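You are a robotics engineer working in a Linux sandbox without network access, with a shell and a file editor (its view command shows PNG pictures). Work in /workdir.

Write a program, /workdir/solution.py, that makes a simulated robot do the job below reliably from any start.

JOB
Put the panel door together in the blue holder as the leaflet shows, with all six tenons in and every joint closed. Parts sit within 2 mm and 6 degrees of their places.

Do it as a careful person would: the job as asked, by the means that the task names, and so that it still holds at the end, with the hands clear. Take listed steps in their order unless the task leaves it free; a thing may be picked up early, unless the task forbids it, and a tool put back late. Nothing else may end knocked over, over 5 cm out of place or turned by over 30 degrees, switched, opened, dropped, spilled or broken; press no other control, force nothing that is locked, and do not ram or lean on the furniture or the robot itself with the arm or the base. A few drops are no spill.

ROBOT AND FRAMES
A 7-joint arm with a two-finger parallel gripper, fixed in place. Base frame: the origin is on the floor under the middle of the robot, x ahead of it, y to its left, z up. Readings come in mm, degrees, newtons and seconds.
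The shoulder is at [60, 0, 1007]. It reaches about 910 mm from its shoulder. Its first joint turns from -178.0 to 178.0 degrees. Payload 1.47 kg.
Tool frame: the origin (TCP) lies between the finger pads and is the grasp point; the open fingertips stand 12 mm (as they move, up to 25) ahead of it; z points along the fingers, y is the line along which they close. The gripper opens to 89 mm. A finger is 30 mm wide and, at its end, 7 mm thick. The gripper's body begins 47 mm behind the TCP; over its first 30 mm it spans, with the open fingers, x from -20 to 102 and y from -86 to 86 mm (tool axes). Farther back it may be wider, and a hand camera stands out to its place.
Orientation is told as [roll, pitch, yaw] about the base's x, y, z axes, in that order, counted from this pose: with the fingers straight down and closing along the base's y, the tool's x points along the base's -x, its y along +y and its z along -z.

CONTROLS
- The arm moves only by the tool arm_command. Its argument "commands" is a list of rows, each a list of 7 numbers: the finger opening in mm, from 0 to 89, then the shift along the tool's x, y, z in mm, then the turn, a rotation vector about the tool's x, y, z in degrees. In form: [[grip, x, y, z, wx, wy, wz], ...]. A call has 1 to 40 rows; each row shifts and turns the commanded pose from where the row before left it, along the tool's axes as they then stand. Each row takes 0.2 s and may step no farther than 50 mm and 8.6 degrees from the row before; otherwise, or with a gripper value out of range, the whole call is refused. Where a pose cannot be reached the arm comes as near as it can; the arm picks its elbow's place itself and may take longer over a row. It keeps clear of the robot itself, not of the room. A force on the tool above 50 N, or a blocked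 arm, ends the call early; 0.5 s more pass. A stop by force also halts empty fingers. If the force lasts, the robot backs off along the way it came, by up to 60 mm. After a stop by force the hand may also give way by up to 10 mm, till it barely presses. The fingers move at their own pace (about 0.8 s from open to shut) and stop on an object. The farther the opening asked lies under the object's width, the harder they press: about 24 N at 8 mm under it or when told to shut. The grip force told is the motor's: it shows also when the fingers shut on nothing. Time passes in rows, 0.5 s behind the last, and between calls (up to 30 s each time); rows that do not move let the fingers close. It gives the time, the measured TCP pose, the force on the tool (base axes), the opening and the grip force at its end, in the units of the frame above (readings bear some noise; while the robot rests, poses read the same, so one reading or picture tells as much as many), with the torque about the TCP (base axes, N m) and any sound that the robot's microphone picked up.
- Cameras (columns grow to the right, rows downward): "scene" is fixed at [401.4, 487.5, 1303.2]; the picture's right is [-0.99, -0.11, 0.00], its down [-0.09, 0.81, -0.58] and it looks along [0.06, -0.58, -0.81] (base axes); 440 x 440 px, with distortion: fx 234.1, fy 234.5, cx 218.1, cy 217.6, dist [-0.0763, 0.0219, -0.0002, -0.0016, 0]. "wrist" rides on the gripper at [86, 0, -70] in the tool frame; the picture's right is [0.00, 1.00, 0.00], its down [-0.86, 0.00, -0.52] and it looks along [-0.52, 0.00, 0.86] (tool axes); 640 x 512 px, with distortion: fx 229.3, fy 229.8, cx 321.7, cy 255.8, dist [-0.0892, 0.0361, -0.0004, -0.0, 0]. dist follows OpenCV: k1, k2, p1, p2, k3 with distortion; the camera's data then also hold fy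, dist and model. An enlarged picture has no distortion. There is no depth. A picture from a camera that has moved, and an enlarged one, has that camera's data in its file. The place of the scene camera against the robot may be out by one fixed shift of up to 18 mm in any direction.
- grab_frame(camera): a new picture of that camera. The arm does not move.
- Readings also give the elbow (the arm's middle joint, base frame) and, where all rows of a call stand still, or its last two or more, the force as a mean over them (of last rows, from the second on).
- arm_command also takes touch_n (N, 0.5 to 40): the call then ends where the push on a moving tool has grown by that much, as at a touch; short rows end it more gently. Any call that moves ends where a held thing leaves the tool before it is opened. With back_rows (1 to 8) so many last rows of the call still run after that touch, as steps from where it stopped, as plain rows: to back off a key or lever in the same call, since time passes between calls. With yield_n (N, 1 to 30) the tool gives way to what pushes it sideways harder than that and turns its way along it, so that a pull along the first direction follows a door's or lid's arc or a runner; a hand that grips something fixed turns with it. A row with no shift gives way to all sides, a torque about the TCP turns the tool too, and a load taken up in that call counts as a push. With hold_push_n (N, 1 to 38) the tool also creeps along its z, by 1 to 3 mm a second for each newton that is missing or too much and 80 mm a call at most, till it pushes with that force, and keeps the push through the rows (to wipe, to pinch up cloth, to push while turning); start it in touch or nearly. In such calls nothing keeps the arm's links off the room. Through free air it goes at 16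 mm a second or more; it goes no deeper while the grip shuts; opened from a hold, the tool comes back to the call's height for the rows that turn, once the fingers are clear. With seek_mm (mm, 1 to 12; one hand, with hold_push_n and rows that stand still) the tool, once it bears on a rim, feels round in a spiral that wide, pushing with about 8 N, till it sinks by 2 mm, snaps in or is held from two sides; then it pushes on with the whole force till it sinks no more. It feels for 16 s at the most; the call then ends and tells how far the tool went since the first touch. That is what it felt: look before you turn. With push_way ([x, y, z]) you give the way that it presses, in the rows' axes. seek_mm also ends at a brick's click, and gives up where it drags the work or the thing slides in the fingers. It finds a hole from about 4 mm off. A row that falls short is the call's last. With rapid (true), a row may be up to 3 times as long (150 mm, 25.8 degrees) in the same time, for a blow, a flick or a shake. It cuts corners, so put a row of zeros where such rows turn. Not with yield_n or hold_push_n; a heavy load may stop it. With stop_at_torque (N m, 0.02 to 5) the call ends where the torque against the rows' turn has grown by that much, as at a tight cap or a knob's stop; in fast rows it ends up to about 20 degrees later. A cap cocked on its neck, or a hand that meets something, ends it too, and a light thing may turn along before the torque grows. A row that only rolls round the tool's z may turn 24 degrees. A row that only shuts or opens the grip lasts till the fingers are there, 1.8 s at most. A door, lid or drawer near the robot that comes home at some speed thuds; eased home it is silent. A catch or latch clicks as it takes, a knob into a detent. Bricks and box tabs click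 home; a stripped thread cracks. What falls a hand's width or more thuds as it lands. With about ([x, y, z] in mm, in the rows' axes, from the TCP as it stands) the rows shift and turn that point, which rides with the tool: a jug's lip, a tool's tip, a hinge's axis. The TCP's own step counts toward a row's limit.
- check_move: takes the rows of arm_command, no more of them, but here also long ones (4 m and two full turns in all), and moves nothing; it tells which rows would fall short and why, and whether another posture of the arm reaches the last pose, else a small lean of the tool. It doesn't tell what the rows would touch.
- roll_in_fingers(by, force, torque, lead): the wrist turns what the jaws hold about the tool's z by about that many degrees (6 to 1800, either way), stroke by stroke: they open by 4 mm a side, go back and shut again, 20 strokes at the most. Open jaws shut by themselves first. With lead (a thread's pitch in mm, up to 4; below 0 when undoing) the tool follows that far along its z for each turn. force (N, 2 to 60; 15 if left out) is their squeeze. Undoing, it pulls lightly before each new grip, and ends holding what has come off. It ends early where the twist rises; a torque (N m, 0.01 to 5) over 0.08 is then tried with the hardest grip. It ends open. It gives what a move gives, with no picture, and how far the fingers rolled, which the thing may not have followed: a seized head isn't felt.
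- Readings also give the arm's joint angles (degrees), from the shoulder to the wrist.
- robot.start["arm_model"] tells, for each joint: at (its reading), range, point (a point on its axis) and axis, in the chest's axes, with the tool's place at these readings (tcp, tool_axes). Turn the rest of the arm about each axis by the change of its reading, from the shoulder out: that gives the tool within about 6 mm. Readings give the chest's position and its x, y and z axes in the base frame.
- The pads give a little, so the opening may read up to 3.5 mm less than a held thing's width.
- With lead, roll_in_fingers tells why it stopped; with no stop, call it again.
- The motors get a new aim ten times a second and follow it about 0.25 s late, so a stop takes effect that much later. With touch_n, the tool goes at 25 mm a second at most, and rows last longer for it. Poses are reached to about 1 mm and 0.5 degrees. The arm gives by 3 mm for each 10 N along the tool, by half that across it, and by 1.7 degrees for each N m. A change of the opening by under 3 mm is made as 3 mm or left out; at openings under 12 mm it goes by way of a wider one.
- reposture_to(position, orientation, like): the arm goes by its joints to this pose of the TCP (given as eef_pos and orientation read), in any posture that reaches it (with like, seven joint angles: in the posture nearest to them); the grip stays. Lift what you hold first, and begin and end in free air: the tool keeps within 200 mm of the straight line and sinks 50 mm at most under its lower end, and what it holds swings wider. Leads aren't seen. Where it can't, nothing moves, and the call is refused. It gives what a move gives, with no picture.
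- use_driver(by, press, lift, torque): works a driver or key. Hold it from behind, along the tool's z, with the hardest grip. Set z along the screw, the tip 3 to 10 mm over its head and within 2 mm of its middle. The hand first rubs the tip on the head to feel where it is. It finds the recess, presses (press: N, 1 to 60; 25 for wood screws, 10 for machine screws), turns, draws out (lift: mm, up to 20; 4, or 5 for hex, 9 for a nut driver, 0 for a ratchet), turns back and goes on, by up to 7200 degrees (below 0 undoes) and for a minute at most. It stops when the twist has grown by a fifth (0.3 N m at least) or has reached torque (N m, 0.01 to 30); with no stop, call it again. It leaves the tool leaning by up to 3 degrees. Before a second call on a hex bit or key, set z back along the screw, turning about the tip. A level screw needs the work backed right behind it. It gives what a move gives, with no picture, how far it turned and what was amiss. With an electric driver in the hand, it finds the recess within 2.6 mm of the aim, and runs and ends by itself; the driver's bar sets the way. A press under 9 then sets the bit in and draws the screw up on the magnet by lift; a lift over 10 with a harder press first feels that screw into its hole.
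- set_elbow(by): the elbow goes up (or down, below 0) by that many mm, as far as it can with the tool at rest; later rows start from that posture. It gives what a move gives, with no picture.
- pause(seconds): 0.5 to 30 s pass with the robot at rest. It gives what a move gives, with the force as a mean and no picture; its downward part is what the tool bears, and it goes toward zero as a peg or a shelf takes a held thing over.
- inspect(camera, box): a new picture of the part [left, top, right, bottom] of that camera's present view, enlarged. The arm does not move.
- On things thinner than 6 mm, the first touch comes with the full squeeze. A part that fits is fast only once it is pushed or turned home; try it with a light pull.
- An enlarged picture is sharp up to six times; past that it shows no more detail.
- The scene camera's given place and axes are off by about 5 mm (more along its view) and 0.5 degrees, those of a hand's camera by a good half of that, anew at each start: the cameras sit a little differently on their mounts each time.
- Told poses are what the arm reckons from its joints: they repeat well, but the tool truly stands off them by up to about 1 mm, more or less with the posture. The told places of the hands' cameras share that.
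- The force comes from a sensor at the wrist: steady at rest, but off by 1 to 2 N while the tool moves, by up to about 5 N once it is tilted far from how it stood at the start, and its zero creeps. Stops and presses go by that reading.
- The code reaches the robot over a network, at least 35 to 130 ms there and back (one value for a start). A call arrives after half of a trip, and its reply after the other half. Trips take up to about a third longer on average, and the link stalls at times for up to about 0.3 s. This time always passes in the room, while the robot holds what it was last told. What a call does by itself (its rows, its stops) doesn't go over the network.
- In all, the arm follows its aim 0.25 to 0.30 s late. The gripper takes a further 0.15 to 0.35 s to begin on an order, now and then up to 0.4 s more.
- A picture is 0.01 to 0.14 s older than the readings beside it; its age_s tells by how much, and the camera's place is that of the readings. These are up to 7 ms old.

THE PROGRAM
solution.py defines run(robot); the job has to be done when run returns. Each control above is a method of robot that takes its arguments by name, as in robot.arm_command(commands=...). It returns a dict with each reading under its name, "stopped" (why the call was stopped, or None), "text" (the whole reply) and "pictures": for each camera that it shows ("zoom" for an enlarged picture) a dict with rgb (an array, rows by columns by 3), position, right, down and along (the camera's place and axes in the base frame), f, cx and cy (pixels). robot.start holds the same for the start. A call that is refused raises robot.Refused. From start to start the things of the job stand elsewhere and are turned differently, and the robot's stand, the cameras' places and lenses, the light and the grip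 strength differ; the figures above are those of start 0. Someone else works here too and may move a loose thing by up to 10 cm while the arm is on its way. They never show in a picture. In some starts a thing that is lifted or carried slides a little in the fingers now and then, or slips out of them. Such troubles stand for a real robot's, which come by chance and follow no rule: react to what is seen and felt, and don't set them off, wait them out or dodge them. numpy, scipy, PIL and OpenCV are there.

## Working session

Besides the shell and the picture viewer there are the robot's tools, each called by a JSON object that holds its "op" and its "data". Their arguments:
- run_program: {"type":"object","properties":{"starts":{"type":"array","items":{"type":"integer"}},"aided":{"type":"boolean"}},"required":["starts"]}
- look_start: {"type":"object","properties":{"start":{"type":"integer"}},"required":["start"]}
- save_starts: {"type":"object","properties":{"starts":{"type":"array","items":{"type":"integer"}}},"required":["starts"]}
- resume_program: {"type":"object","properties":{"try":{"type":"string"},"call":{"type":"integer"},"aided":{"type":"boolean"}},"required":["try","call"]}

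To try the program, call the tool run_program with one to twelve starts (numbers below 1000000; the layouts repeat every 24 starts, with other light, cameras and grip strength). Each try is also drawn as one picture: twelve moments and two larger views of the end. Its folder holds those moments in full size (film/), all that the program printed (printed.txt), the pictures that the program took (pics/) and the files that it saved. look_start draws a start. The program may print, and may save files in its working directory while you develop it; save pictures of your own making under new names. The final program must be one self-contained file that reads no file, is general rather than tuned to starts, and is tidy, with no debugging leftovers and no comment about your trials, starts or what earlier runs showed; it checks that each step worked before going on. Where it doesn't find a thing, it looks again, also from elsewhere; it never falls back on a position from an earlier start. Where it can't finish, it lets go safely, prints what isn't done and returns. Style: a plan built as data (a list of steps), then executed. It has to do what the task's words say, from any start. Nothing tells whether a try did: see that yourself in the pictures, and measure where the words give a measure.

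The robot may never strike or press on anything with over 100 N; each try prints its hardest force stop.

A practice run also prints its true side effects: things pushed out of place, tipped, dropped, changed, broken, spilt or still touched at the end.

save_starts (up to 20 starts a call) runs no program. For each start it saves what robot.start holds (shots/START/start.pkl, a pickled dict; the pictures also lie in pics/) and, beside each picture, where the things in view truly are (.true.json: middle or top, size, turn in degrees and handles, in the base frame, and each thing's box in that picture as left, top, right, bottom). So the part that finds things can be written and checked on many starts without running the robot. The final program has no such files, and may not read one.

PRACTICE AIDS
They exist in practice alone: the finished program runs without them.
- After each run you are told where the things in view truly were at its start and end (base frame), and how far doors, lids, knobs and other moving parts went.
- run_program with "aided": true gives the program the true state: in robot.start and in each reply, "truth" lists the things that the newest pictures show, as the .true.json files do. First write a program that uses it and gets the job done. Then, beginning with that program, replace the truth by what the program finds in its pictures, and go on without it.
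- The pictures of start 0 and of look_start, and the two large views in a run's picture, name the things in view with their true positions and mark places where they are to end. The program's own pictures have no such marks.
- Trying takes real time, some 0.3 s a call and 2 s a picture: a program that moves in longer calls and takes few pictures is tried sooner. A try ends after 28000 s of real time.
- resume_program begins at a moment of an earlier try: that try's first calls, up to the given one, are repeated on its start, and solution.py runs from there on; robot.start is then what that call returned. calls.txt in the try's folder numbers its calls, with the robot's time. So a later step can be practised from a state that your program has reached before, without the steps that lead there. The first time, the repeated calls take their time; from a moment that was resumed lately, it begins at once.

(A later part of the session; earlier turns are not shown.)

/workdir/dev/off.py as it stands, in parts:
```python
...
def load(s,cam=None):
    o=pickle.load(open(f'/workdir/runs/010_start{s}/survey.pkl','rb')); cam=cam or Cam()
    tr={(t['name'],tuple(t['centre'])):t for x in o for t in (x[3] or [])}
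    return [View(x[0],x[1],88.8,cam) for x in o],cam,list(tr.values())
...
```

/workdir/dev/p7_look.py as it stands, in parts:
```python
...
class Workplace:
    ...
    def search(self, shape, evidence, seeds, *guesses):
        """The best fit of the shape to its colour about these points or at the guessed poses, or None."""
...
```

{"op": "run_program", "data": {"starts": [87,89,91,92,93,94,95,96], "aided": true}}

```text
start 87: the program ran to its end; ended at 839 s after 396 calls; force stops 0; side effects: none; picture: runs/022_start87/film.png
truly, at the start (base frame, mm): door stile middle [460.0, -20.0, 769.0], turned -90.0 degrees; door stile middle [385.0, -20.0, 769.0], turned -90.0 degrees; end rail middle [455.0, 396.0, 802.0], turned 2.0 degrees; middle rail middle [589.0, 213.0, 811.0], turned 148.0 degrees; end rail middle [684.0, 251.0, 802.0], turned 99.0 degrees; loose tenon middle [370.0, 315.0, 767.0], turned -90.0 degrees; loose tenon middle [370.0, 265.0, 767.0], turned -90.0 degrees; loose tenon middle [370.0, 215.0, 767.0], turned -90.0 degrees; loose tenon middle [425.0, 315.0, 767.0], turned -90.0 degrees; loose tenon middle [425.0, 265.0, 767.0], turned -90.0 degrees; loose tenon middle [425.0, 215.0, 767.0], turned -90.0 degrees; door panel middle [432.0, -320.0, 818.0], turned -90.0 degrees; door panel middle [532.0, -320.0, 818.0], turned -90.0 degrees
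truly, at the end (base frame, mm): door stile middle [555.0, -20.0, 779.0], turned -90.0 degrees; door stile middle [556.0, -20.0, 944.0], turned -90.0 degrees; end rail middle [555.0, 130.0, 861.0], turned -90.0 degrees; middle rail middle [555.0, -20.0, 861.0], turned 90.0 degrees; end rail middle [556.0, -170.0, 861.0], turned 90.0 degrees; door panel middle [555.0, 55.0, 861.0], turned 90.0 degrees; door panel middle [555.0, -94.0, 861.0], turned -90.0 degrees; door parts board middle [495.0, -20.0, 755.0], turned -90.0 degrees; door holder middle [555.0, -20.0, 763.0], turned -90.0 degrees
Setback: the arm was stopped on its way (stopped in row 6: the held thing left the tool; the commanded pose is now the measured one).
Setback: the middle rail slipped out of the fingers.
The door is put together.

start 89: the program ran to its end; ended at 1553 s after 733 calls; force stops 0; side effects: none; picture: runs/022_start89/film.png
truly, at the start (base frame, mm): door stile middle [560.0, -20.0, 769.0], turned -90.0 degrees; door stile middle [485.0, -20.0, 769.0], turned -90.0 degrees; end rail middle [724.0, 402.0, 802.0], turned -22.0 degrees; middle rail middle [735.0, 202.0, 811.0], turned -152.0 degrees; end rail middle [626.0, 204.0, 811.0], turned 0.0 degrees; loose tenon middle [470.0, 315.0, 767.0], turned -90.0 degrees; loose tenon middle [470.0, 265.0, 767.0], turned -90.0 degrees; loose tenon middle [470.0, 215.0, 767.0], turned -90.0 degrees; loose tenon middle [525.0, 315.0, 767.0], turned -90.0 degrees; loose tenon middle [525.0, 265.0, 767.0], turned -90.0 degrees; loose tenon middle [525.0, 215.0, 767.0], turned -90.0 degrees; door panel middle [532.0, -320.0, 818.0], turned -90.0 degrees; door panel middle [633.0, -320.0, 818.0], turned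 -90.0 degrees; door parts board middle [595.0, -20.0, 755.0], turned -90.0 degrees
truly, at the end (base frame, mm): door stile middle [655.0, -19.0, 779.0], turned -90.0 degrees; door stile middle [655.0, -19.0, 944.0], turned -90.0 degrees; end rail middle [655.0, 131.0, 861.0], turned -90.0 degrees; middle rail middle [656.0, -19.0, 861.0], turned 90.0 degrees; end rail middle [656.0, -169.0, 861.0], turned 90.0 degrees; door panel middle [656.0, -94.0, 861.0], turned 90.0 degrees; door panel middle [655.0, 56.0, 861.0], turned 90.0 degrees; door parts board middle [595.0, -20.0, 755.0], turned -90.0 degrees; door holder middle [655.0, -20.0, 763.0], turned -90.0 degrees
Setback: the panel slipped out of the fingers.
Setback: the panel is not where it was.
Setback: the panel does not go in.
Setback: there is no free way for the hand.
Setback: the panel slipped out of the fingers.
The door is put together.

start 91: the program ran to its end; ended at 782 s after 398 calls; force stops 0; side effects: none; picture: runs/022_start91/film.png
truly, at the start (base frame, mm): door stile middle [510.0, 80.0, 769.0], turned -90.0 degrees; door stile middle [435.0, 80.0, 769.0], turned -90.0 degrees; end rail middle [682.0, 223.0, 811.0], turned -42.0 degrees; middle rail middle [736.0, 441.0, 802.0], turned 107.0 degrees; end rail middle [652.0, 435.0, 811.0], turned 107.0 degrees; loose tenon middle [420.0, 415.0, 767.0], turned -90.0 degrees; loose tenon middle [420.0, 365.0, 767.0], turned -90.0 degrees; loose tenon middle [420.0, 315.0, 767.0], turned -90.0 degrees; loose tenon middle [475.0, 415.0, 767.0], turned -90.0 degrees; loose tenon middle [475.0, 365.0, 767.0], turned -90.0 degrees; loose tenon middle [475.0, 315.0, 767.0], turned -90.0 degrees; door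 panel middle [482.0, -220.0, 818.0], turned -90.0 degrees; door panel middle [582.0, -220.0, 818.0], turned -90.0 degrees; door holder middle [605.0, 80.0, 763.0], turned -90.0 degrees; door parts board middle [545.0, 80.0, 755.0], turned -90.0 degrees
truly, at the end (base frame, mm): door stile middle [606.0, 80.0, 779.0], turned -90.0 degrees; door stile middle [606.0, 80.0, 944.0], turned -90.0 degrees; end rail middle [606.0, -70.0, 861.0], turned 90.0 degrees; middle rail middle [606.0, 80.0, 861.0], turned 90.0 degrees; end rail middle [606.0, 230.0, 861.0], turned -89.0 degrees; door panel middle [606.0, 4.0, 861.0], turned 90.0 degrees; door panel middle [606.0, 155.0, 861.0], turned 90.0 degrees; door holder middle [605.0, 80.0, 763.0], turned -90.0 degrees; door parts board middle [545.0, 80.0, 755.0], turned -90.0 degrees
Setback: the panel slipped out of the fingers.
The door is put together.

start 92: the program ran to its end; ended at 1132 s after 559 calls; force stops 0; side effects: none; picture: runs/022_start92/film.png
truly, at the start (base frame, mm): door stile middle [519.0, -24.0, 769.0], turned 98.0 degrees; door stile middle [435.0, 30.0, 769.0], turned -90.0 degrees; end rail middle [561.0, 262.0, 811.0], turned 16.0 degrees; middle rail middle [794.0, 413.0, 760.0], turned -179.0 degrees; end rail middle [631.0, 266.0, 811.0], turned 116.0 degrees; loose tenon middle [420.0, 365.0, 767.0], turned -90.0 degrees; loose tenon middle [420.0, 315.0, 767.0], turned -90.0 degrees; loose tenon middle [420.0, 265.0, 767.0], turned -90.0 degrees; loose tenon middle [475.0, 365.0, 767.0], turned -90.0 degrees; loose tenon middle [475.0, 315.0, 767.0], turned -90.0 degrees; loose tenon middle [475.0, 265.0, 767.0], turned -90.0 degrees; door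 panel middle [482.0, -270.0, 818.0], turned -90.0 degrees; door panel middle [582.0, -270.0, 818.0], turned -90.0 degrees; door parts board middle [545.0, 30.0, 755.0], turned -90.0 degrees; door holder middle [605.0, 30.0, 763.0], turned -90.0 degrees; door leaflet middle [839.0, -45.0, 873.0], turned -88.0 degrees
truly, at the end (base frame, mm): door stile middle [605.0, 30.0, 779.0], turned -90.0 degrees; door stile middle [435.0, 30.0, 769.0], turned -90.0 degrees; end rail middle [605.0, -120.0, 861.0], turned 91.0 degrees; middle rail middle [606.0, 29.0, 861.0], turned 90.0 degrees; end rail middle [606.0, 180.0, 861.0], turned -90.0 degrees; loose tenon middle [420.0, 265.0, 767.0], turned -90.0 degrees; loose tenon middle [475.0, 315.0, 767.0], turned -90.0 degrees; loose tenon middle [475.0, 265.0, 767.0], turned -90.0 degrees; door panel middle [485.0, -276.0, 818.0], turned 90.0 degrees; door panel middle [605.0, -45.0, 861.0], turned -90.0 degrees; door holder middle [605.0, 30.0, 763.0], turned -90.0 degrees; door parts board middle [545.0, 30.0, 755.0], turned -90.0 degrees; door leaflet middle [839.0, -45.0, 873.0], turned -88.0 degrees
Setback: the panel slipped out of the fingers.
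Setback: the panel is not where it was.
Setback: the panel has been moved.
Setback: the panel does not go in.
Setback: the panel slipped out of the fingers.
Setback: the arm was stopped on its way (None).
Setback: the arm was stopped on its way (None).
Setback: the arm was stopped on its way (None).
Setback: the arm was stopped on its way (None).
Setback: the arm was stopped on its way (None).
Setback: the arm was stopped on its way (None).
Not done: two panels down the grooves.
Not done: three tenons into the rails.
Not done: upper stile onto the tenons.
Not done: closing the joints.

start 93: the program ran to its end; ended at 895 s after 438 calls; force stops 0; side effects: none; picture: runs/022_start93/film.png
truly, at the start (base frame, mm): door stile middle [436.0, 102.0, 769.0], turned 88.0 degrees; door stile middle [385.0, 130.0, 769.0], turned -90.0 degrees; end rail middle [473.0, 365.0, 811.0], turned 141.0 degrees; middle rail middle [620.0, 480.0, 811.0], turned -21.0 degrees; end rail middle [634.0, 344.0, 811.0], turned -11.0 degrees; loose tenon middle [370.0, 465.0, 767.0], turned -90.0 degrees; loose tenon middle [370.0, 415.0, 767.0], turned -90.0 degrees; loose tenon middle [370.0, 365.0, 767.0], turned -90.0 degrees; loose tenon middle [425.0, 465.0, 767.0], turned -90.0 degrees; loose tenon middle [425.0, 415.0, 767.0], turned -90.0 degrees; loose tenon middle [425.0, 365.0, 767.0], turned -90.0 degrees; door panel middle [432.0, -170.0, 818.0], turned -90.0 degrees; door panel middle [532.0, -170.0, 818.0], turned -90.0 degrees
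truly, at the end (base frame, mm): door stile middle [555.0, 130.0, 779.0], turned 90.0 degrees; door stile middle [556.0, 130.0, 944.0], turned -90.0 degrees; end rail middle [556.0, 280.0, 861.0], turned -90.0 degrees; middle rail middle [555.0, 130.0, 861.0], turned 90.0 degrees; end rail middle [555.0, -20.0, 861.0], turned 89.0 degrees; door panel middle [556.0, 204.0, 861.0], turned 90.0 degrees; door panel middle [555.0, 55.0, 861.0], turned 90.0 degrees; door parts board middle [495.0, 130.0, 755.0], turned -90.0 degrees; door holder middle [555.0, 130.0, 763.0], turned -90.0 degrees; door leaflet middle [802.0, 194.0, 873.0], turned -88.0 degrees
Setback: the panel slipped out of the fingers.
The door is put together.

start 94: the program ran to its end; ended at 1196 s after 551 calls; force stops 0; side effects: none; picture: runs/022_start94/film.png
truly, at the start (base frame, mm): door stile middle [460.0, 80.0, 769.0], turned -90.0 degrees; door stile middle [385.0, 80.0, 769.0], turned -90.0 degrees; end rail middle [474.0, 445.0, 811.0], turned 37.0 degrees; middle rail middle [644.0, 259.0, 811.0], turned -121.0 degrees; end rail middle [637.0, 321.0, 811.0], turned 116.0 degrees; loose tenon middle [370.0, 415.0, 767.0], turned -90.0 degrees; loose tenon middle [370.0, 365.0, 767.0], turned -90.0 degrees; loose tenon middle [370.0, 315.0, 767.0], turned -90.0 degrees; loose tenon middle [425.0, 415.0, 767.0], turned -90.0 degrees; loose tenon middle [425.0, 365.0, 767.0], turned -90.0 degrees; loose tenon middle [425.0, 315.0, 767.0], turned -90.0 degrees; door panel middle [432.0, -220.0, 818.0], turned -90.0 degrees; door panel middle [532.0, -220.0, 818.0], turned -90.0 degrees; door parts board middle [495.0, 80.0, 755.0], turned -90.0 degrees
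truly, at the end (base frame, mm): door stile middle [555.0, 79.0, 779.0], turned -90.0 degrees; door stile middle [555.0, 79.0, 944.0], turned -90.0 degrees; end rail middle [555.0, -71.0, 861.0], turned 90.0 degrees; middle rail middle [555.0, 79.0, 861.0], turned -90.0 degrees; end rail middle [556.0, 229.0, 861.0], turned -91.0 degrees; door panel middle [555.0, 154.0, 861.0], turned -90.0 degrees; door panel middle [555.0, 5.0, 861.0], turned 90.0 degrees; door holder middle [555.0, 80.0, 763.0], turned -90.0 degrees; door parts board middle [495.0, 80.0, 755.0], turned -90.0 degrees
Setback: the panel slipped out of the fingers.
Setback: the panel is not where it was.
Setback: the panel has been moved.
Setback: the panel slipped out of the fingers.
The door is put together.

start 95: the program ran to its end; ended at 1121 s after 523 calls; force stops 0; side effects: none; picture: runs/022_start95/film.png
truly, at the start (base frame, mm): door stile middle [510.0, 180.0, 769.0], turned -90.0 degrees; door stile middle [435.0, 180.0, 769.0], turned -90.0 degrees; end rail middle [695.0, 235.0, 811.0], turned 69.0 degrees; middle rail middle [667.0, 549.0, 811.0], turned -90.0 degrees; end rail middle [585.0, 535.0, 811.0], turned 43.0 degrees; loose tenon middle [420.0, 515.0, 767.0], turned -90.0 degrees; loose tenon middle [420.0, 465.0, 767.0], turned -90.0 degrees; loose tenon middle [420.0, 415.0, 767.0], turned -90.0 degrees; loose tenon middle [475.0, 515.0, 767.0], turned -90.0 degrees; loose tenon middle [475.0, 465.0, 767.0], turned -90.0 degrees; loose tenon middle [475.0, 415.0, 767.0], turned -90.0 degrees; door panel middle [482.0, -120.0, 818.0], turned -90.0 degrees; door panel middle [583.0, -120.0, 818.0], turned -90.0 degrees
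truly, at the end (base frame, mm): door stile middle [605.0, 180.0, 779.0], turned -90.0 degrees; door stile middle [435.0, 180.0, 769.0], turned -90.0 degrees; end rail middle [606.0, 330.0, 861.0], turned -90.0 degrees; middle rail middle [606.0, 180.0, 861.0], turned -91.0 degrees; end rail middle [605.0, 29.0, 861.0], turned 90.0 degrees; loose tenon middle [605.0, 29.0, 924.0], turned -90.0 degrees; loose tenon middle [475.0, 465.0, 767.0], turned -90.0 degrees; loose tenon middle [475.0, 415.0, 767.0], turned -90.0 degrees; door panel middle [605.0, 104.0, 861.0], turned 90.0 degrees; door panel middle [606.0, 255.0, 861.0], turned -90.0 degrees; door parts board middle [545.0, 180.0, 755.0], turned -90.0 degrees; door holder middle [605.0, 180.0, 763.0], turned -90.0 degrees; door leaflet middle [833.0, 262.0, 873.0], turned -92.0 degrees
Setback: the panel slipped out of the fingers.
Setback: the arm was stopped on its way (None).
Setback: the arm was stopped on its way (None).
Setback: the arm was stopped on its way (None).
Setback: the arm was stopped on its way (None).
Setback: the arm was stopped on its way (None).
Setback: the arm was stopped on its way (None).
Setback: the arm was stopped on its way (None).
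Setback: the arm was stopped on its way (None).
Setback: the arm was stopped on its way (None).
Setback: the arm was stopped on its way (None).
Not done: three tenons into the rails.
Not done: upper stile onto the tenons.
Not done: closing the joints.

start 96: the program ran to its end; ended at 1943 s after 887 calls; force stops 0; side effects: none; picture: runs/022_start96/film.png
truly, at the start (base frame, mm): door stile middle [605.0, 71.0, 769.0], turned 103.0 degrees; door stile middle [535.0, 80.0, 769.0], turned -90.0 degrees; end rail middle [783.0, 205.0, 811.0], turned -77.0 degrees; middle rail middle [733.0, 318.0, 811.0], turned -34.0 degrees; end rail middle [746.0, 457.0, 811.0], turned -11.0 degrees; loose tenon middle [520.0, 415.0, 767.0], turned -90.0 degrees; loose tenon middle [520.0, 365.0, 767.0], turned -90.0 degrees; loose tenon middle [520.0, 315.0, 767.0], turned -90.0 degrees; loose tenon middle [575.0, 415.0, 767.0], turned -90.0 degrees; loose tenon middle [575.0, 365.0, 767.0], turned -90.0 degrees; loose tenon middle [575.0, 315.0, 767.0], turned -90.0 degrees; door panel middle [582.0, -220.0, 818.0], turned -90.0 degrees; door panel middle [682.0, -220.0, 818.0], turned -90.0 degrees; door parts board middle [645.0, 80.0, 755.0], turned -90.0 degrees; door holder middle [705.0, 80.0, 763.0], turned -90.0 degrees
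truly, at the end (base frame, mm): door stile middle [705.0, 79.0, 779.0], turned -90.0 degrees; door stile middle [603.0, 85.0, 759.0], turned -94.0 degrees; end rail middle [705.0, -70.0, 861.0], turned 90.0 degrees; middle rail middle [705.0, 79.0, 861.0], turned 90.0 degrees; end rail middle [706.0, 230.0, 861.0], turned -90.0 degrees; loose tenon middle [706.0, 230.0, 924.0], turned 90.0 degrees; loose tenon middle [706.0, 80.0, 924.0], turned -90.0 degrees; door panel middle [705.0, 5.0, 861.0], turned -90.0 degrees; door panel middle [705.0, 155.0, 861.0], turned 90.0 degrees; door parts board middle [645.0, 80.0, 755.0], turned -90.0 degrees; door holder middle [705.0, 80.0, 763.0], turned -90.0 degrees; door leaflet middle [934.0, 26.0, 873.0], turned -90.0 degrees
Setback: the panel slipped out of the fingers.
Setback: the panel does not go in.
Setback: the panel did not stay in place.
Setback: the arm was stopped on its way (stopped in row 11: the held thing left the tool; the commanded pose is now the measured one).
Setback: the tenon slipped out of the fingers.
Setback: the arm was stopped on its way (stopped in row 16: the held thing left the tool; the commanded pose is now the measured one).
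Setback: the tenon slipped out of the fingers.
Setback: the arm was stopped on its way (stopped in row 14: the held thing left the tool; the commanded pose is now the measured one).
Setback: the tenon slipped out of the fingers.
Setback: the arm was stopped on its way (stopped in row 11: the held thing left the tool; the commanded pose is now the measured one).
Setback: the stile slipped out of the fingers.
Setback: the stile had to be dragged to where it can be taken.
Setback: the stile had to be dragged to where it can be taken.
Setback: the stile had to be dragged to where it can be taken.
Setback: the stile had to be dragged to where it can be taken.
Setback: the stile had to be dragged to where it can be taken.
Setback: the stile had to be dragged to where it can be taken.
Setback: the stile had to be dragged to where it can be taken.
Not done: upper stile onto the tenons.
Not done: closing the joints.
```

```bash
cd /workdir/dev; for r in 95 92; do echo == $r; grep -E "DROP|SCOOP|DRAG|PARK|SETBACK|STOCK|FIT|elbow|REFUSED|picked" ../runs/022_start$r/log.txt | sed -E 's/ +/ /g' | cut -c1-200 | awk '/FIT panel/{f=1} f' | head -48; done
```

```text
== 95
193 358 FIT panel@[ 482.7 -119.5 817.8] yaw-90 tilt2.1 -> [ 75. 0. 101.5] w6 lean 2/0 cost 0.3 [ 0. 0. 54.]
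206 383 picked gap 6.0 F [ 0.1 0.1 -0.6] q [-27. -3. 11. 129. 1. 53. 73.]
227 422 FIT panel@[ 582.7 -119.3 817.6] yaw-90 tilt2.0 -> [-75. 0. 101.5] w6 lean 2/0 cost 0.3 [ 0. 0. 54.]
240 444 picked gap 6.0 F [ 0. 0.3 -0.8] q [-14. 14. 1. 108. 0. 57. 77.]
241 446 DROP panel row 7 of 32 [ 592.32 -93.14 1031.79]
245 451 SETBACK the panel slipped out of the fingers
269 533 STOCK [605.53 181.8 757.54] True ['stile@[435.5 181.5 767.5] yaw90 tilt180.0', 'panel@[670.3 -75.5 761.2] yaw104 tilt102.5'] 13
269 533 SCOOP panel@[670.3 -75.5 761.2] yaw104 tilt102.5 contact [-25. 0. -58.] open 34.8 lean 38 -> [ 483.34 -118.53 816.54]
292 587 FIT panel@[ 485.1 -120.3 817.6] yaw-90 tilt180.0 -> [-75. 0. 101.5] w6 lean 0/0 cost 0.3 [ 0. 0. -54.]
295 596 SETBACK the arm was stopped on its way (None)
297 601 set_elbow {'by': 86.393759121107} [137.1, -9.4, -76.3, 108.5, -11.7, 59.1, 8.3]
308 613 STOCK [605.53 181.8 757.54] True ['stile@[435.5 181.5 767.5] yaw90 tilt180.0', 'panel@[ 485.1 -120.3 817.6] yaw-90 tilt180.0'] 13
308 613 FIT panel@[ 485.1 -120.3 817.6] yaw-90 tilt180.0 -> [-75. 0. 101.5] w6 lean 0/0 cost 0.3 [ 0. 0. -54.]
311 636 SETBACK the arm was stopped on its way (None)
313 641 set_elbow {'by': 84.39763521269538} [139.3, -11.2, -77.5, 108.7, -14.3, 59.1, 10.1]
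334 692 STOCK [605.53 181.8 757.54] True ['panel@[ 484.5 -121.1 817.8] yaw-90 tilt0.0', 'stile@[435.6 181.4 767.5] yaw90 tilt180.0'] 13
334 692 FIT panel@[ 484.5 -121.1 817.8] yaw-90 tilt0.0 -> [-75. 0. 101.5] w6 lean 0/0 cost 0.3 [ 0. 0. 54.]
340 707 set_elbow {'by': 84.18515872460057} [92.7, 13.5, -112.8, 122.9, 14.1, 63.2, 62.8]
348 718 picked gap 6.0 F [ 0.5 0.6 -0.7] q [ 85. 6. -102. 128. 7. 54. 69.]
368 754 set_elbow {'by': 62.68558797329297} [173.9, -32.5, -136.5, 79.6, -22.2, 76.5, -52.0]
370 758 FIT tenon@[420.3 414.8 765. ] yaw-90 tilt0.0 -> [150. 0. 164.5] w8 lean 0/0 cost 1.6 [ 0.31 0. 12.88]
374 771 set_elbow {'by': 46.50153501379873} [175.2, -40.6, -114.4, 104.1, -41.5, 63.6, -13.9]
378 776 set_elbow {'by': 57.47502178730929} [175.3, -45.2, -113.2, 103.6, -46.5, 64.0, -11.1]
383 783 picked gap 8.1 F [ 0.3 0.5 -0.1] q [ 174. -52. -110. 104. -54. 66. -8.]
385 790 set_elbow {'by': 70.47814541847129} [144.6, -18.1, -134.2, 92.9, -13.5, 74.5, -77.6]
395 802 FIT tenon@[475.5 465.4 765. ] yaw-90 tilt0.0 -> [ 0. 0. 164.5] w8 lean 0/0 cost 1.6 [ 0.31 0. 12.88]
398 809 SETBACK the arm was stopped on its way (None)
400 814 set_elbow {'by': 111.9138669159056} [136.2, -10.7, -74.8, 109.4, -13.4, 58.4, 9.8]
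411 826 STOCK [605.53 181.8 757.54] True ['stile@[435.6 181.4 767.5] yaw90 tilt180.0'] 13
411 826 FIT tenon@[475.5 465.4 765. ] yaw-90 tilt0.0 -> [ 0. 0. 164.5] w8 lean 0/0 cost 1.6 [ 0.31 0. 12.88]
414 849 SETBACK the arm was stopped on its way (None)
416 854 set_elbow {'by': 90.52650153660261} [138.5, -10.3, -77.2, 108.5, -13.1, 59.3, 9.2]
427 866 STOCK [605.53 181.8 757.54] True ['stile@[435.6 181.4 767.5] yaw90 tilt180.0'] 13
427 866 FIT tenon@[475.5 465.4 765. ] yaw-90 tilt0.0 -> [ 0. 0. 164.5] w8 lean 0/0 cost 1.6 [ 0.31 0. 12.88]
430 890 SETBACK the arm was stopped on its way (None)
432 895 set_elbow {'by': 91.41838058808526} [138.5, -10.5, -77.3, 108.5, -13.1, 59.2, 9.2]
449 935 STOCK [605.53 181.8 757.54] True ['stile@[435.4 181.4 767.5] yaw90 tilt180.0'] 13
449 935 FIT tenon@[475.6 465.5 765.1] yaw-90 tilt0.0 -> [ 0. 0. 164.5] w8 lean 0/0 cost 1.6 [ 0.31 0. 12.88]
452 943 SETBACK the arm was stopped on its way (None)
454 948 set_elbow {'by': 105.28651815032777} [139.8, -10.9, -78.2, 108.3, -13.5, 59.3, 9.8]
465 961 STOCK [605.53 181.8 757.54] True ['stile@[435.4 181.4 767.5] yaw90 tilt180.0'] 13
465 961 FIT tenon@[475.6 465.5 765.1] yaw-90 tilt0.0 -> [ 0. 0. 164.5] w8 lean 0/0 cost 1.6 [ 0.31 0. 12.88]
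468 984 SETBACK the arm was stopped on its way (None)
470 989 set_elbow {'by': 95.4797557217205} [139.6, -11.1, -78.0, 108.5, -13.9, 59.3, 10.0]
481 1002 STOCK [605.53 181.8 757.54] True ['stile@[435.4 181.4 767.5] yaw90 tilt180.0'] 13
481 1002 FIT tenon@[475.6 465.5 765.1] yaw-90 tilt0.0 -> [ 0. 0. 164.5] w8 lean 0/0 cost 1.6 [ 0.31 0. 12.88]
484 1024 SETBACK the arm was stopped on its way (None)
486 1030 set_elbow {'by': 92.43673404998663} [139.0, -10.7, -77.5, 108.6, -13.7, 59.1, 9.8]
== 92
206 432 FIT panel@[ 482. -270.2 818.9] yaw-90 tilt2.0 -> [ 75. 0. 101.5] w6 lean 2/0 cost 0.3 [ 0. 0. 54.]
219 458 picked gap 5.9 F [ 0.9 -0.1 -0.7] q [-12. 8. -22. 117. 5. 54. 54.]
220 458 DROP panel row 1 of 13 [ 480.19 -269.53 887.44]
224 463 SETBACK the panel slipped out of the fingers
252 539 STOCK [604.75 30.4 758.35] True ['panel@[ 582. -270. 818.] yaw-90 tilt1.9', 'stile@[434.6 30.2 768.4] yaw90 tilt180.0', 'panel@[ 549.1 -271.5 814.2] yaw90 tilt116.9'] 13
252 539 FIT panel@[ 582. -270. 818.] yaw-90 tilt1.9 -> [ 75. 0. 101.5] w6 lean 2/0 cost 0.3 [ 0. 0. 54.]
261 557 SETBACK the panel is not where it was
277 594 STOCK [604.75 30.4 758.35] True ['stile@[434.6 30.2 768.4] yaw90 tilt180.0', 'panel@[ 549.1 -271.5 814.2] yaw90 tilt116.9', 'panel@[ 589.6 -270.2 816.8] yaw-90 tilt5.0'] 13
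277 594 FIT panel@[ 589.6 -270.2 816.8] yaw-90 tilt5.0 -> [ 75. 0. 101.5] w6 lean 5/0 cost 0.4 [ 0. 0. 56.]
290 621 picked gap 5.9 F [ 0.9 -0.3 -1. ] q [-17. 31. -14. 66. 5. 88. 60.]
312 660 SCOOP panel@[ 549.1 -271.5 814.2] yaw90 tilt116.9 contact [-50. 0. 25.] open 34.8 lean 55 -> [ 482.53 -269.92 809.35]
317 672 SETBACK the panel has been moved
341 758 STOCK [604.75 30.4 758.35] True ['stile@[434.6 30.2 768.4] yaw90 tilt180.0', 'panel@[ 550.3 -271. 775. ] yaw-90 tilt89.3'] 13
341 758 SCOOP panel@[ 550.3 -271. 775. ] yaw-90 tilt89.3 contact [ 0. 0. 58.] open 34.8 lean 49 -> [ 482.53 -269.92 817.35]
343 771 set_elbow {'by': 89.34580752376769} [-89.3, 25.6, 23.2, 143.3, -80.1, -36.5, -75.4]
347 776 set_elbow {'by': 48.74767297495691} [-89.4, 27.0, 22.4, 144.3, -78.2, -36.9, -79.1]
358 798 set_elbow {'by': 166.5459813976056} [3.9, 65.6, -91.1, 77.9, -108.5, -94.4, 175.1]
430 838 SETBACK the panel does not go in
432 840 DROP panel row 13 of 4 [ 470.28 -270.65 863.45]
436 845 SETBACK the panel slipped out of the fingers
438 850 set_elbow {'by': 77.84155852271965} [-17.5, 14.5, -23.9, 83.3, -172.5, -68.2, 173.6]
445 860 set_elbow {'by': 40.99160116628832} [62.5, 14.6, -43.6, 88.6, -161.4, -46.7, 165.3]
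448 863 set_elbow {'by': 78.50997659356108} [66.8, 35.0, -41.9, 60.5, -149.3, -62.8, 163.2]
453 884 set_elbow {'by': 57.92308978395067} [6.0, 21.2, -59.1, 83.6, -157.0, -70.9, 162.0]
456 886 STOCK [604.75 30.4 758.35] True ['stile@[434.6 30.2 768.4] yaw90 tilt180.0', 'panel@[ 485.1 -276.4 818. ] yaw-90 tilt0.0'] 13
456 886 FIT panel@[ 485.1 -276.4 818. ] yaw-90 tilt0.0 -> [-75. 0. 101.5] w6 lean 0/0 cost 0.3 [ 0. 0. 54.]
457 893 SETBACK the arm was stopped on its way (None)
459 899 set_elbow {'by': 40.782401014489096} [6.3, 22.1, -59.8, 83.0, -156.5, -71.3, 161.6]
466 908 set_elbow {'by': 44.98958041781543} [63.0, 14.5, -44.2, 88.5, -161.2, -46.7, 165.3]
469 912 set_elbow {'by': 77.512306194737} [66.4, 35.2, -41.8, 59.7, -149.0, -63.5, 163.3]
476 927 set_elbow {'by': 93.42755453710606} [65.9, 34.6, -40.4, 60.3, -149.9, -62.8, 163.3]
479 936 set_elbow {'by': 41.936393893944796} [5.9, 21.2, -58.8, 83.4, -157.1, -70.9, 161.9]
484 948 STOCK [604.75 30.4 758.35] True ['panel@[ 485.1 -276.5 818.2] yaw-90 tilt0.0', 'stile@[435. 30.3 768.4] yaw90 tilt180.0'] 13
484 948 FIT panel@[ 485.1 -276.5 818.2] yaw-90 tilt0.0 -> [-75. 0. 101.5] w6 lean 0/0 cost 0.3 [ 0. 0. 54.]
485 953 SETBACK the arm was stopped on its way (None)
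489 962 set_elbow {'by': 80.38981937376639} [66.6, 35.6, -42.6, 59.5, -148.2, -64.0, 162.3]
498 973 set_elbow {'by': 54.85545490290701} [5.8, 21.5, -58.7, 83.1, -157.1, -71.1, 162.2]
499 973 STOCK [604.75 30.4 758.35] True ['panel@[ 485.1 -276.5 818.2] yaw-90 tilt0.0', 'stile@[435. 30.3 768.4] yaw90 tilt180.0'] 13
499 973 FIT panel@[ 485.1 -276.5 818.2] yaw-90 tilt0.0 -> [-75. 0. 101.5] w6 lean 0/0 cost 0.3 [ 0. 0. 54.]
500 991 SETBACK the arm was stopped on its way (None)
502 997 set_elbow {'by': 41.06585383860943} [6.9, 22.1, -60.6, 83.4, -155.8, -71.3, 161.0]
509 1006 set_elbow {'by': 45.99027159334128} [66.7, 15.6, -49.5, 88.7, -158.3, -47.1, 163.1]
512 1009 set_elbow {'by': 81.44023850424628} [63.7, 34.2, -35.7, 59.2, -153.9, -62.5, 165.8]
515 1012 STOCK [604.75 30.4 758.35] True ['panel@[ 485.1 -276.5 818.2] yaw-90 tilt0.0', 'stile@[435. 30.3 768.4] yaw90 tilt180.0'] 13
515 1012 FIT panel@[ 485.1 -276.5 818.2] yaw-90 tilt0.0 -> [-75. 0. 101.5] w6 lean 0/0 cost 0.3 [ 0. 0. 54.]
516 1028 SETBACK the arm was stopped on its way (None)
520 1035 set_elbow {'by': 85.34977272437027} [66.5, 35.3, -42.1, 59.6, -148.9, -63.6, 163.1]
529 1046 set_elbow {'by': 54.9298921453551} [7.2, 21.8, -61.1, 83.8, -155.8, -71.2, 161.0]
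```

View /workdir/runs/022_start95/film.png

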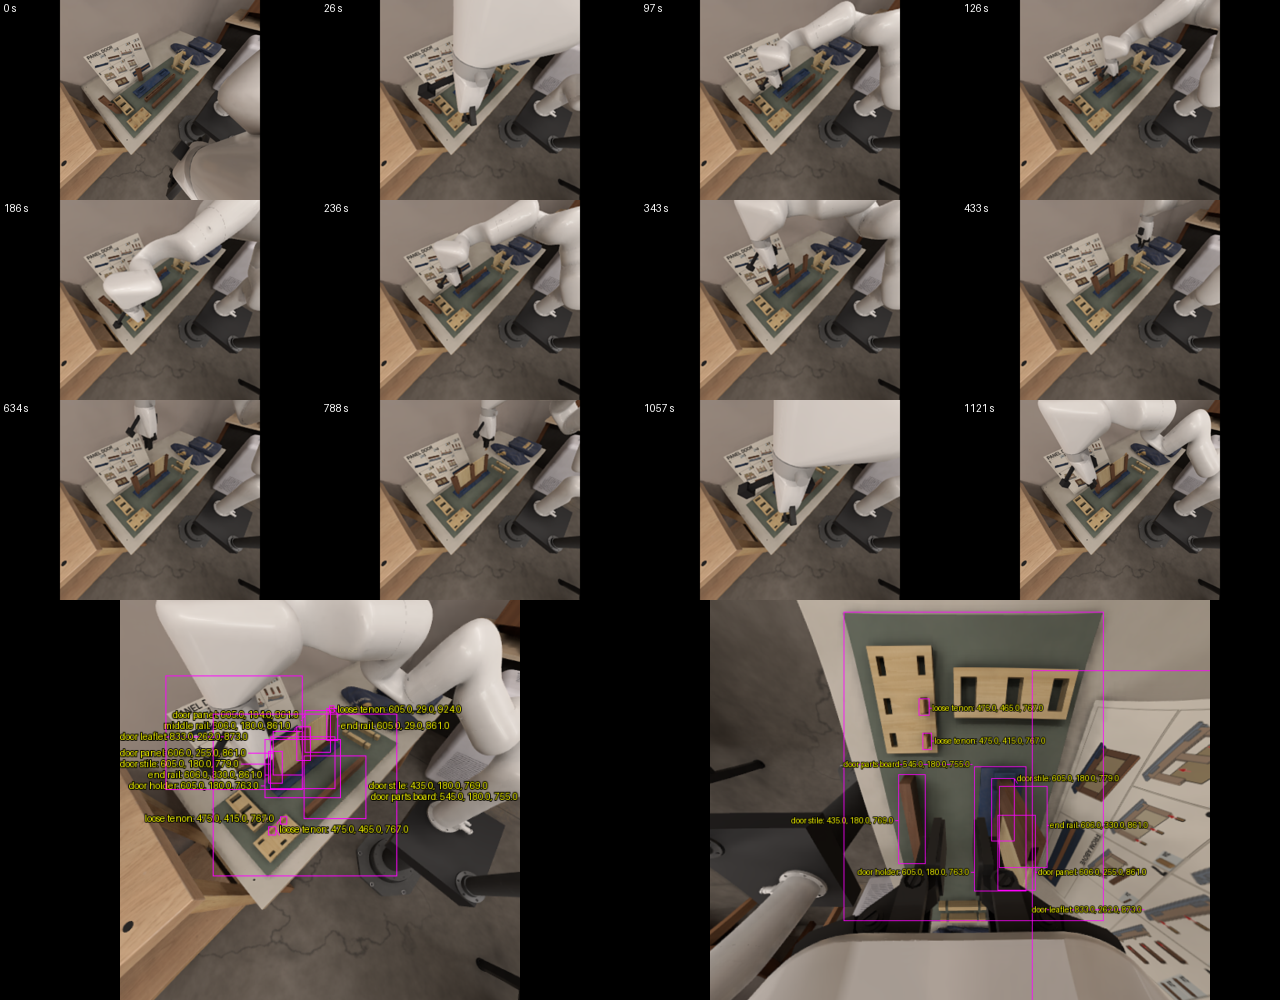

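```bash
cd /workdir/runs; python - <<'EOF'
import glob,re,numpy as np
for d in sorted(glob.glob('01[4-9]_*')+glob.glob('02*_*')):
    try: L=open(d+'/log.txt').read().split('\n')
    except: continue
    Q=[];S=0;N=0
    for l in L:
        m=re.search(r' q \[(.*)\]',l) or re.search(r'set_elbow .*\[(.*)\]',l)
        if m: Q.append([float(x) for x in m.group(1).replace(',',' ').split()])
        S+='set_elbow' in l; N+='way (None)' in l
    if Q:
        Q=np.array(Q); m=np.abs(Q).max(0)
        if m[2]>50 or m[4]>80 or N: print(d,m[[0,2,4,6]].astype(int),'minq2',int(Q[:,1].min()),'elbow',S,'short',N)
EOF
python - <<'EOF'
import pickle; s=pickle.load(open('/workdir/shots/0/start.pkl','rb')); print(s['arm_model'])
EOF
```

```text
014_start0 [ 32  40 130 146] minq2 17 elbow 0 short 0
014_start20 [ 44  25  90 120] minq2 -3 elbow 0 short 0
014_start3 [75 64 30 95] minq2 -1 elbow 1 short 0
015_start24 [29 52 16 81] minq2 25 elbow 0 short 0
016_start34 [ 40  54  36 110] minq2 -14 elbow 0 short 0
016_start38 [ 38  24 107 137] minq2 5 elbow 0 short 0
017_start49 [31 34 77 82] minq2 29 elbow 0 short 5
017_start66 [170 168  53  91] minq2 -63 elbow 4 short 0
017_start67 [173 161  74 130] minq2 -52 elbow 5 short 0
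017_start68 [45 46 24 80] minq2 10 elbow 0 short 3
017_start70 [ 70 109  35  88] minq2 -46 elbow 2 short 0
017_start71 [ 50  66  72 141] minq2 -41 elbow 3 short 0
019_start72 [52 65 29 95] minq2 15 elbow 2 short 0
019_start74 [31 54 22 97] minq2 -12 elbow 0 short 0
021_start87 [ 41  58  22 109] minq2 -6 elbow 0 short 0
021_start88 [105 149  38 108] minq2 -26 elbow 2 short 0
021_start89 [163 155  29  86] minq2 -50 elbow 3 short 0
021_start90 [173 156  37 165] minq2 -57 elbow 7 short 0
022_start89 [170 159  43 174] minq2 -50 elbow 8 short 0
022_start92 [ 89  91 172 175] minq2 8 elbow 23 short 6
022_start94 [168 156  56  88] minq2 -37 elbow 3 short 0
022_start95 [175 136  54 130] minq2 -52 elbow 14 short 10
022_start96 [ 45  47 153 164] minq2 15 elbow 1 short 0
{'at': [59.12, -0.97, 2.06, 109.21, 0.04, 71.77, -118.81], 'range': [[-175.0, 175.0], [-116.0, 118.0], [-175.0, 175.0], [-3.0, 181.0], [-175.0, 175.0], [-95.0, 178.0], [-175.0, 175.0]], 'point': [[60.0, 0.0, 0.0], [60.0, 0.0, 0.0], [57.5, -4.2, 293.0], [82.8, 41.7, 293.8], [251.3, 348.0, 260.2], [251.3, 348.0, 260.2], [288.0, 414.5, 163.2]], 'axis': [[0.0, 0.0, 1.0], [-0.8582, 0.5133, 0.0], [-0.0087, -0.0145, 0.9999], [-0.8761, 0.4821, -0.0006], [0.4581, 0.832, -0.313], [-0.876, 0.4823, 0.0], [-0.0001, -0.0002, -1.0]], 'slides': [False, False, False, False, False, False, False], 'tcp': [287.9, 414.5, 13.4], 'tool_axes': [[-1.0, 0.0005, 0.0001], [0.0005, 1.0, -0.0002], [-0.0001, -0.0002, -1.0]]}
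```

```bash
cd /workdir/dev; for r in 96; do echo == $r; grep -E "DROP|SCOOP|DRAG|PARK|SETBACK|STOCK|FIT|elbow|REFUSED|TRUTH door stile|stop" ../runs/022_start$r/log.txt | sed -E 's/ +/ /g' | cut -c1-170 | awk '/FIT stile.*185/{f=1} f' | head -48; done
```

```text
== 96
653 1355 FIT stile@[535.9 80.7 768.7] yaw90 tilt180.0 -> [ 0. 0. 185.] w20 lean 0/0 cost 0.8 [ 0. 0. -6.]
668 1381 TRUTH door stile [535. 80. 804.] {'yaw': -90.0, 'tilt': 180}
669 1384 TRUTH door stile [609. 85. 759.] {'yaw': -94.0, 'tilt': 90}
669 1384 stop: stopped in row 11: the held thing left the tool; the commanded pose is now the measured one [ 0. -0.4 -0.7] gap 0.0
669 1384 SETBACK the arm was stopped on its way (stopped in row 11: the held thing left the tool; the commanded pose is now the measured one)
670 1385 SETBACK the stile slipped out of the fingers
698 1453 STOCK [706.01 81.05 758.74] True ['stile@[609.3 85.9 758.7] yaw86 tilt90.0'] 13
698 1453 DRAG stile@[609.3 85.9 758.7] yaw86 tilt90.0 [-34.58 -5.4 0. ] lean 0
700 1463 stop: stopped in row 15: touch [-0.3 -0.5 -0.2] gap 0.0
702 1466 SETBACK the stile had to be dragged to where it can be taken
722 1516 STOCK [706.01 81.05 758.74] True ['stile@[608.8 86. 758.7] yaw86 tilt90.0'] 13
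722 1516 DRAG stile@[608.8 86. 758.7] yaw86 tilt90.0 [-34.58 -5.42 0. ] lean 0
724 1526 stop: stopped in row 14: touch [-0.2 -0.4 -0.1] gap 0.0
725 1528 TRUTH door stile [607. 85. 761.] {'yaw': -94.0, 'tilt': 96}
726 1530 SETBACK the stile had to be dragged to where it can be taken
754 1596 STOCK [706.01 81.05 758.74] True ['stile@[608.4 86. 758.7] yaw86 tilt90.0'] 13
754 1596 DRAG stile@[608.4 86. 758.7] yaw86 tilt90.0 [-34.58 -5.42 0. ] lean 0
756 1606 stop: stopped in row 14: touch [-0.1 -0.1 -0.1] gap 0.0
758 1610 SETBACK the stile had to be dragged to where it can be taken
786 1680 STOCK [706.01 81.05 758.74] True ['stile@[607.3 86.1 758.7] yaw86 tilt90.0'] 13
786 1680 DRAG stile@[607.3 86.1 758.7] yaw86 tilt90.0 [-34.58 -5.44 0. ] lean 0
788 1691 stop: stopped in row 14: touch [-0.2 -0.7 -0.5] gap 0.0
790 1695 SETBACK the stile had to be dragged to where it can be taken
818 1762 STOCK [706.01 81.05 758.74] True ['stile@[606.6 86.2 758.7] yaw87 tilt90.0'] 13
818 1762 DRAG stile@[606.6 86.2 758.7] yaw87 tilt90.0 [-34.57 -5.45 0. ] lean 0
820 1772 stop: stopped in row 15: touch [-0.3 -0.6 -0.1] gap 0.0
821 1775 TRUTH door stile [604. 85. 761.] {'yaw': -94.0, 'tilt': 98}
822 1776 SETBACK the stile had to be dragged to where it can be taken
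850 1841 STOCK [706.01 81.05 758.74] True ['stile@[606. 86.2 758.7] yaw87 tilt90.0'] 13
850 1841 DRAG stile@[606. 86.2 758.7] yaw87 tilt90.0 [-34.57 -5.46 0. ] lean 0
852 1853 stop: stopped in row 14: touch [-0.2 -0.5 -0.1] gap 0.0
854 1858 SETBACK the stile had to be dragged to where it can be taken
882 1926 STOCK [706.01 81.05 758.74] True ['stile@[604.3 86.1 758.7] yaw86 tilt90.0'] 13
882 1926 DRAG stile@[604.3 86.1 758.7] yaw86 tilt90.0 [-34.57 -5.47 0. ] lean 0
884 1937 stop: stopped in row 14: touch [-0.2 -0.5 0.1] gap 0.0
886 1940 SETBACK the stile had to be dragged to where it can be taken
```

```bash
cd /workdir; grep -l "PARK stile" runs/*/log.txt; grep -h -A0 "PARK stile" runs/*/log.txt | cut -c1-200; grep -h "TRUTH door stile.*'tilt': \(9[0-9]\|8[0-9]\)}" runs/01*/log.txt | cut -c1-120 | head -20; grep -c DRAG runs/*/log.txt | grep -v ":0"
```

```text
runs/016_start38/log.txt
runs/017_start71/log.txt
385   754 PARK stile@[521.9  30.6 759.2] yaw90 tilt90.0 -> [ 716.67 -248.84  919.17] w40 lean 45/45 cost 6.9
--
543  1058 PARK stile@[ 719.3 -247.1  919.2] yaw51 tilt90.0 -> [455.98  -9.59 919.17] w40 lean 45/45 cost 3.6
--
782  1893 PARK stile@[435.8 180.6 768.4] yaw90 tilt180.0 -> [506.15  20.08 918.39] w20 lean 45/45 cost 3.2
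376   645 TRUTH door stile [507.  41. 759.] {'yaw': -91.0, 'tilt': 90}
320   610 TRUTH door stile [403.  80. 759.] {'yaw': -90.0, 'tilt': 90}
368   717 TRUTH door stile [522.  30. 759.] {'yaw': -90.0, 'tilt': 90}
396   783 TRUTH door stile [522.  29. 794.] {'yaw': -90.0, 'tilt': 90}
397   790 TRUTH door stile [ 716. -249.  956.] {'yaw': -138.0, 'tilt': 90}
399   791 TRUTH door stile [ 716. -248.  946.] {'yaw': -142.0, 'tilt': 90}
401   793 TRUTH door stile [ 717. -248.  938.] {'yaw': -138.0, 'tilt': 90}
403   797 TRUTH door stile [ 717. -248.  919.] {'yaw': -127.0, 'tilt': 90}
419   828 TRUTH door stile [ 718. -248.  954.] {'yaw': -27.0, 'tilt': 90}
516  1014 TRUTH door stile [ 723. -248.  952.] {'yaw': -170.0, 'tilt': 91}
518  1015 TRUTH door stile [ 718. -248.  941.] {'yaw': 155.0, 'tilt': 90}
523  1021 TRUTH door stile [ 717. -247.  930.] {'yaw': 153.0, 'tilt': 90}
553  1086 TRUTH door stile [456. -10. 954.] {'yaw': 107.0, 'tilt': 90}
555  1087 TRUTH door stile [457. -10. 943.] {'yaw': 11.0, 'tilt': 90}
556  1089 TRUTH door stile [457. -10. 937.] {'yaw': 17.0, 'tilt': 90}
557  1090 TRUTH door stile [457. -10. 932.] {'yaw': 17.0, 'tilt': 90}
558  1092 TRUTH door stile [456. -10. 919.] {'yaw': 6.0, 'tilt': 90}
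794  1927 TRUTH door stile [506.  20. 953.] {'yaw': -119.0, 'tilt': 90}
796  1930 TRUTH door stile [506.  19. 935.] {'yaw': 77.0, 'tilt': 90}
797  1931 TRUTH door stile [505.  19. 927.] {'yaw': 75.0, 'tilt': 90}
runs/022_start96/log.txt:7
```

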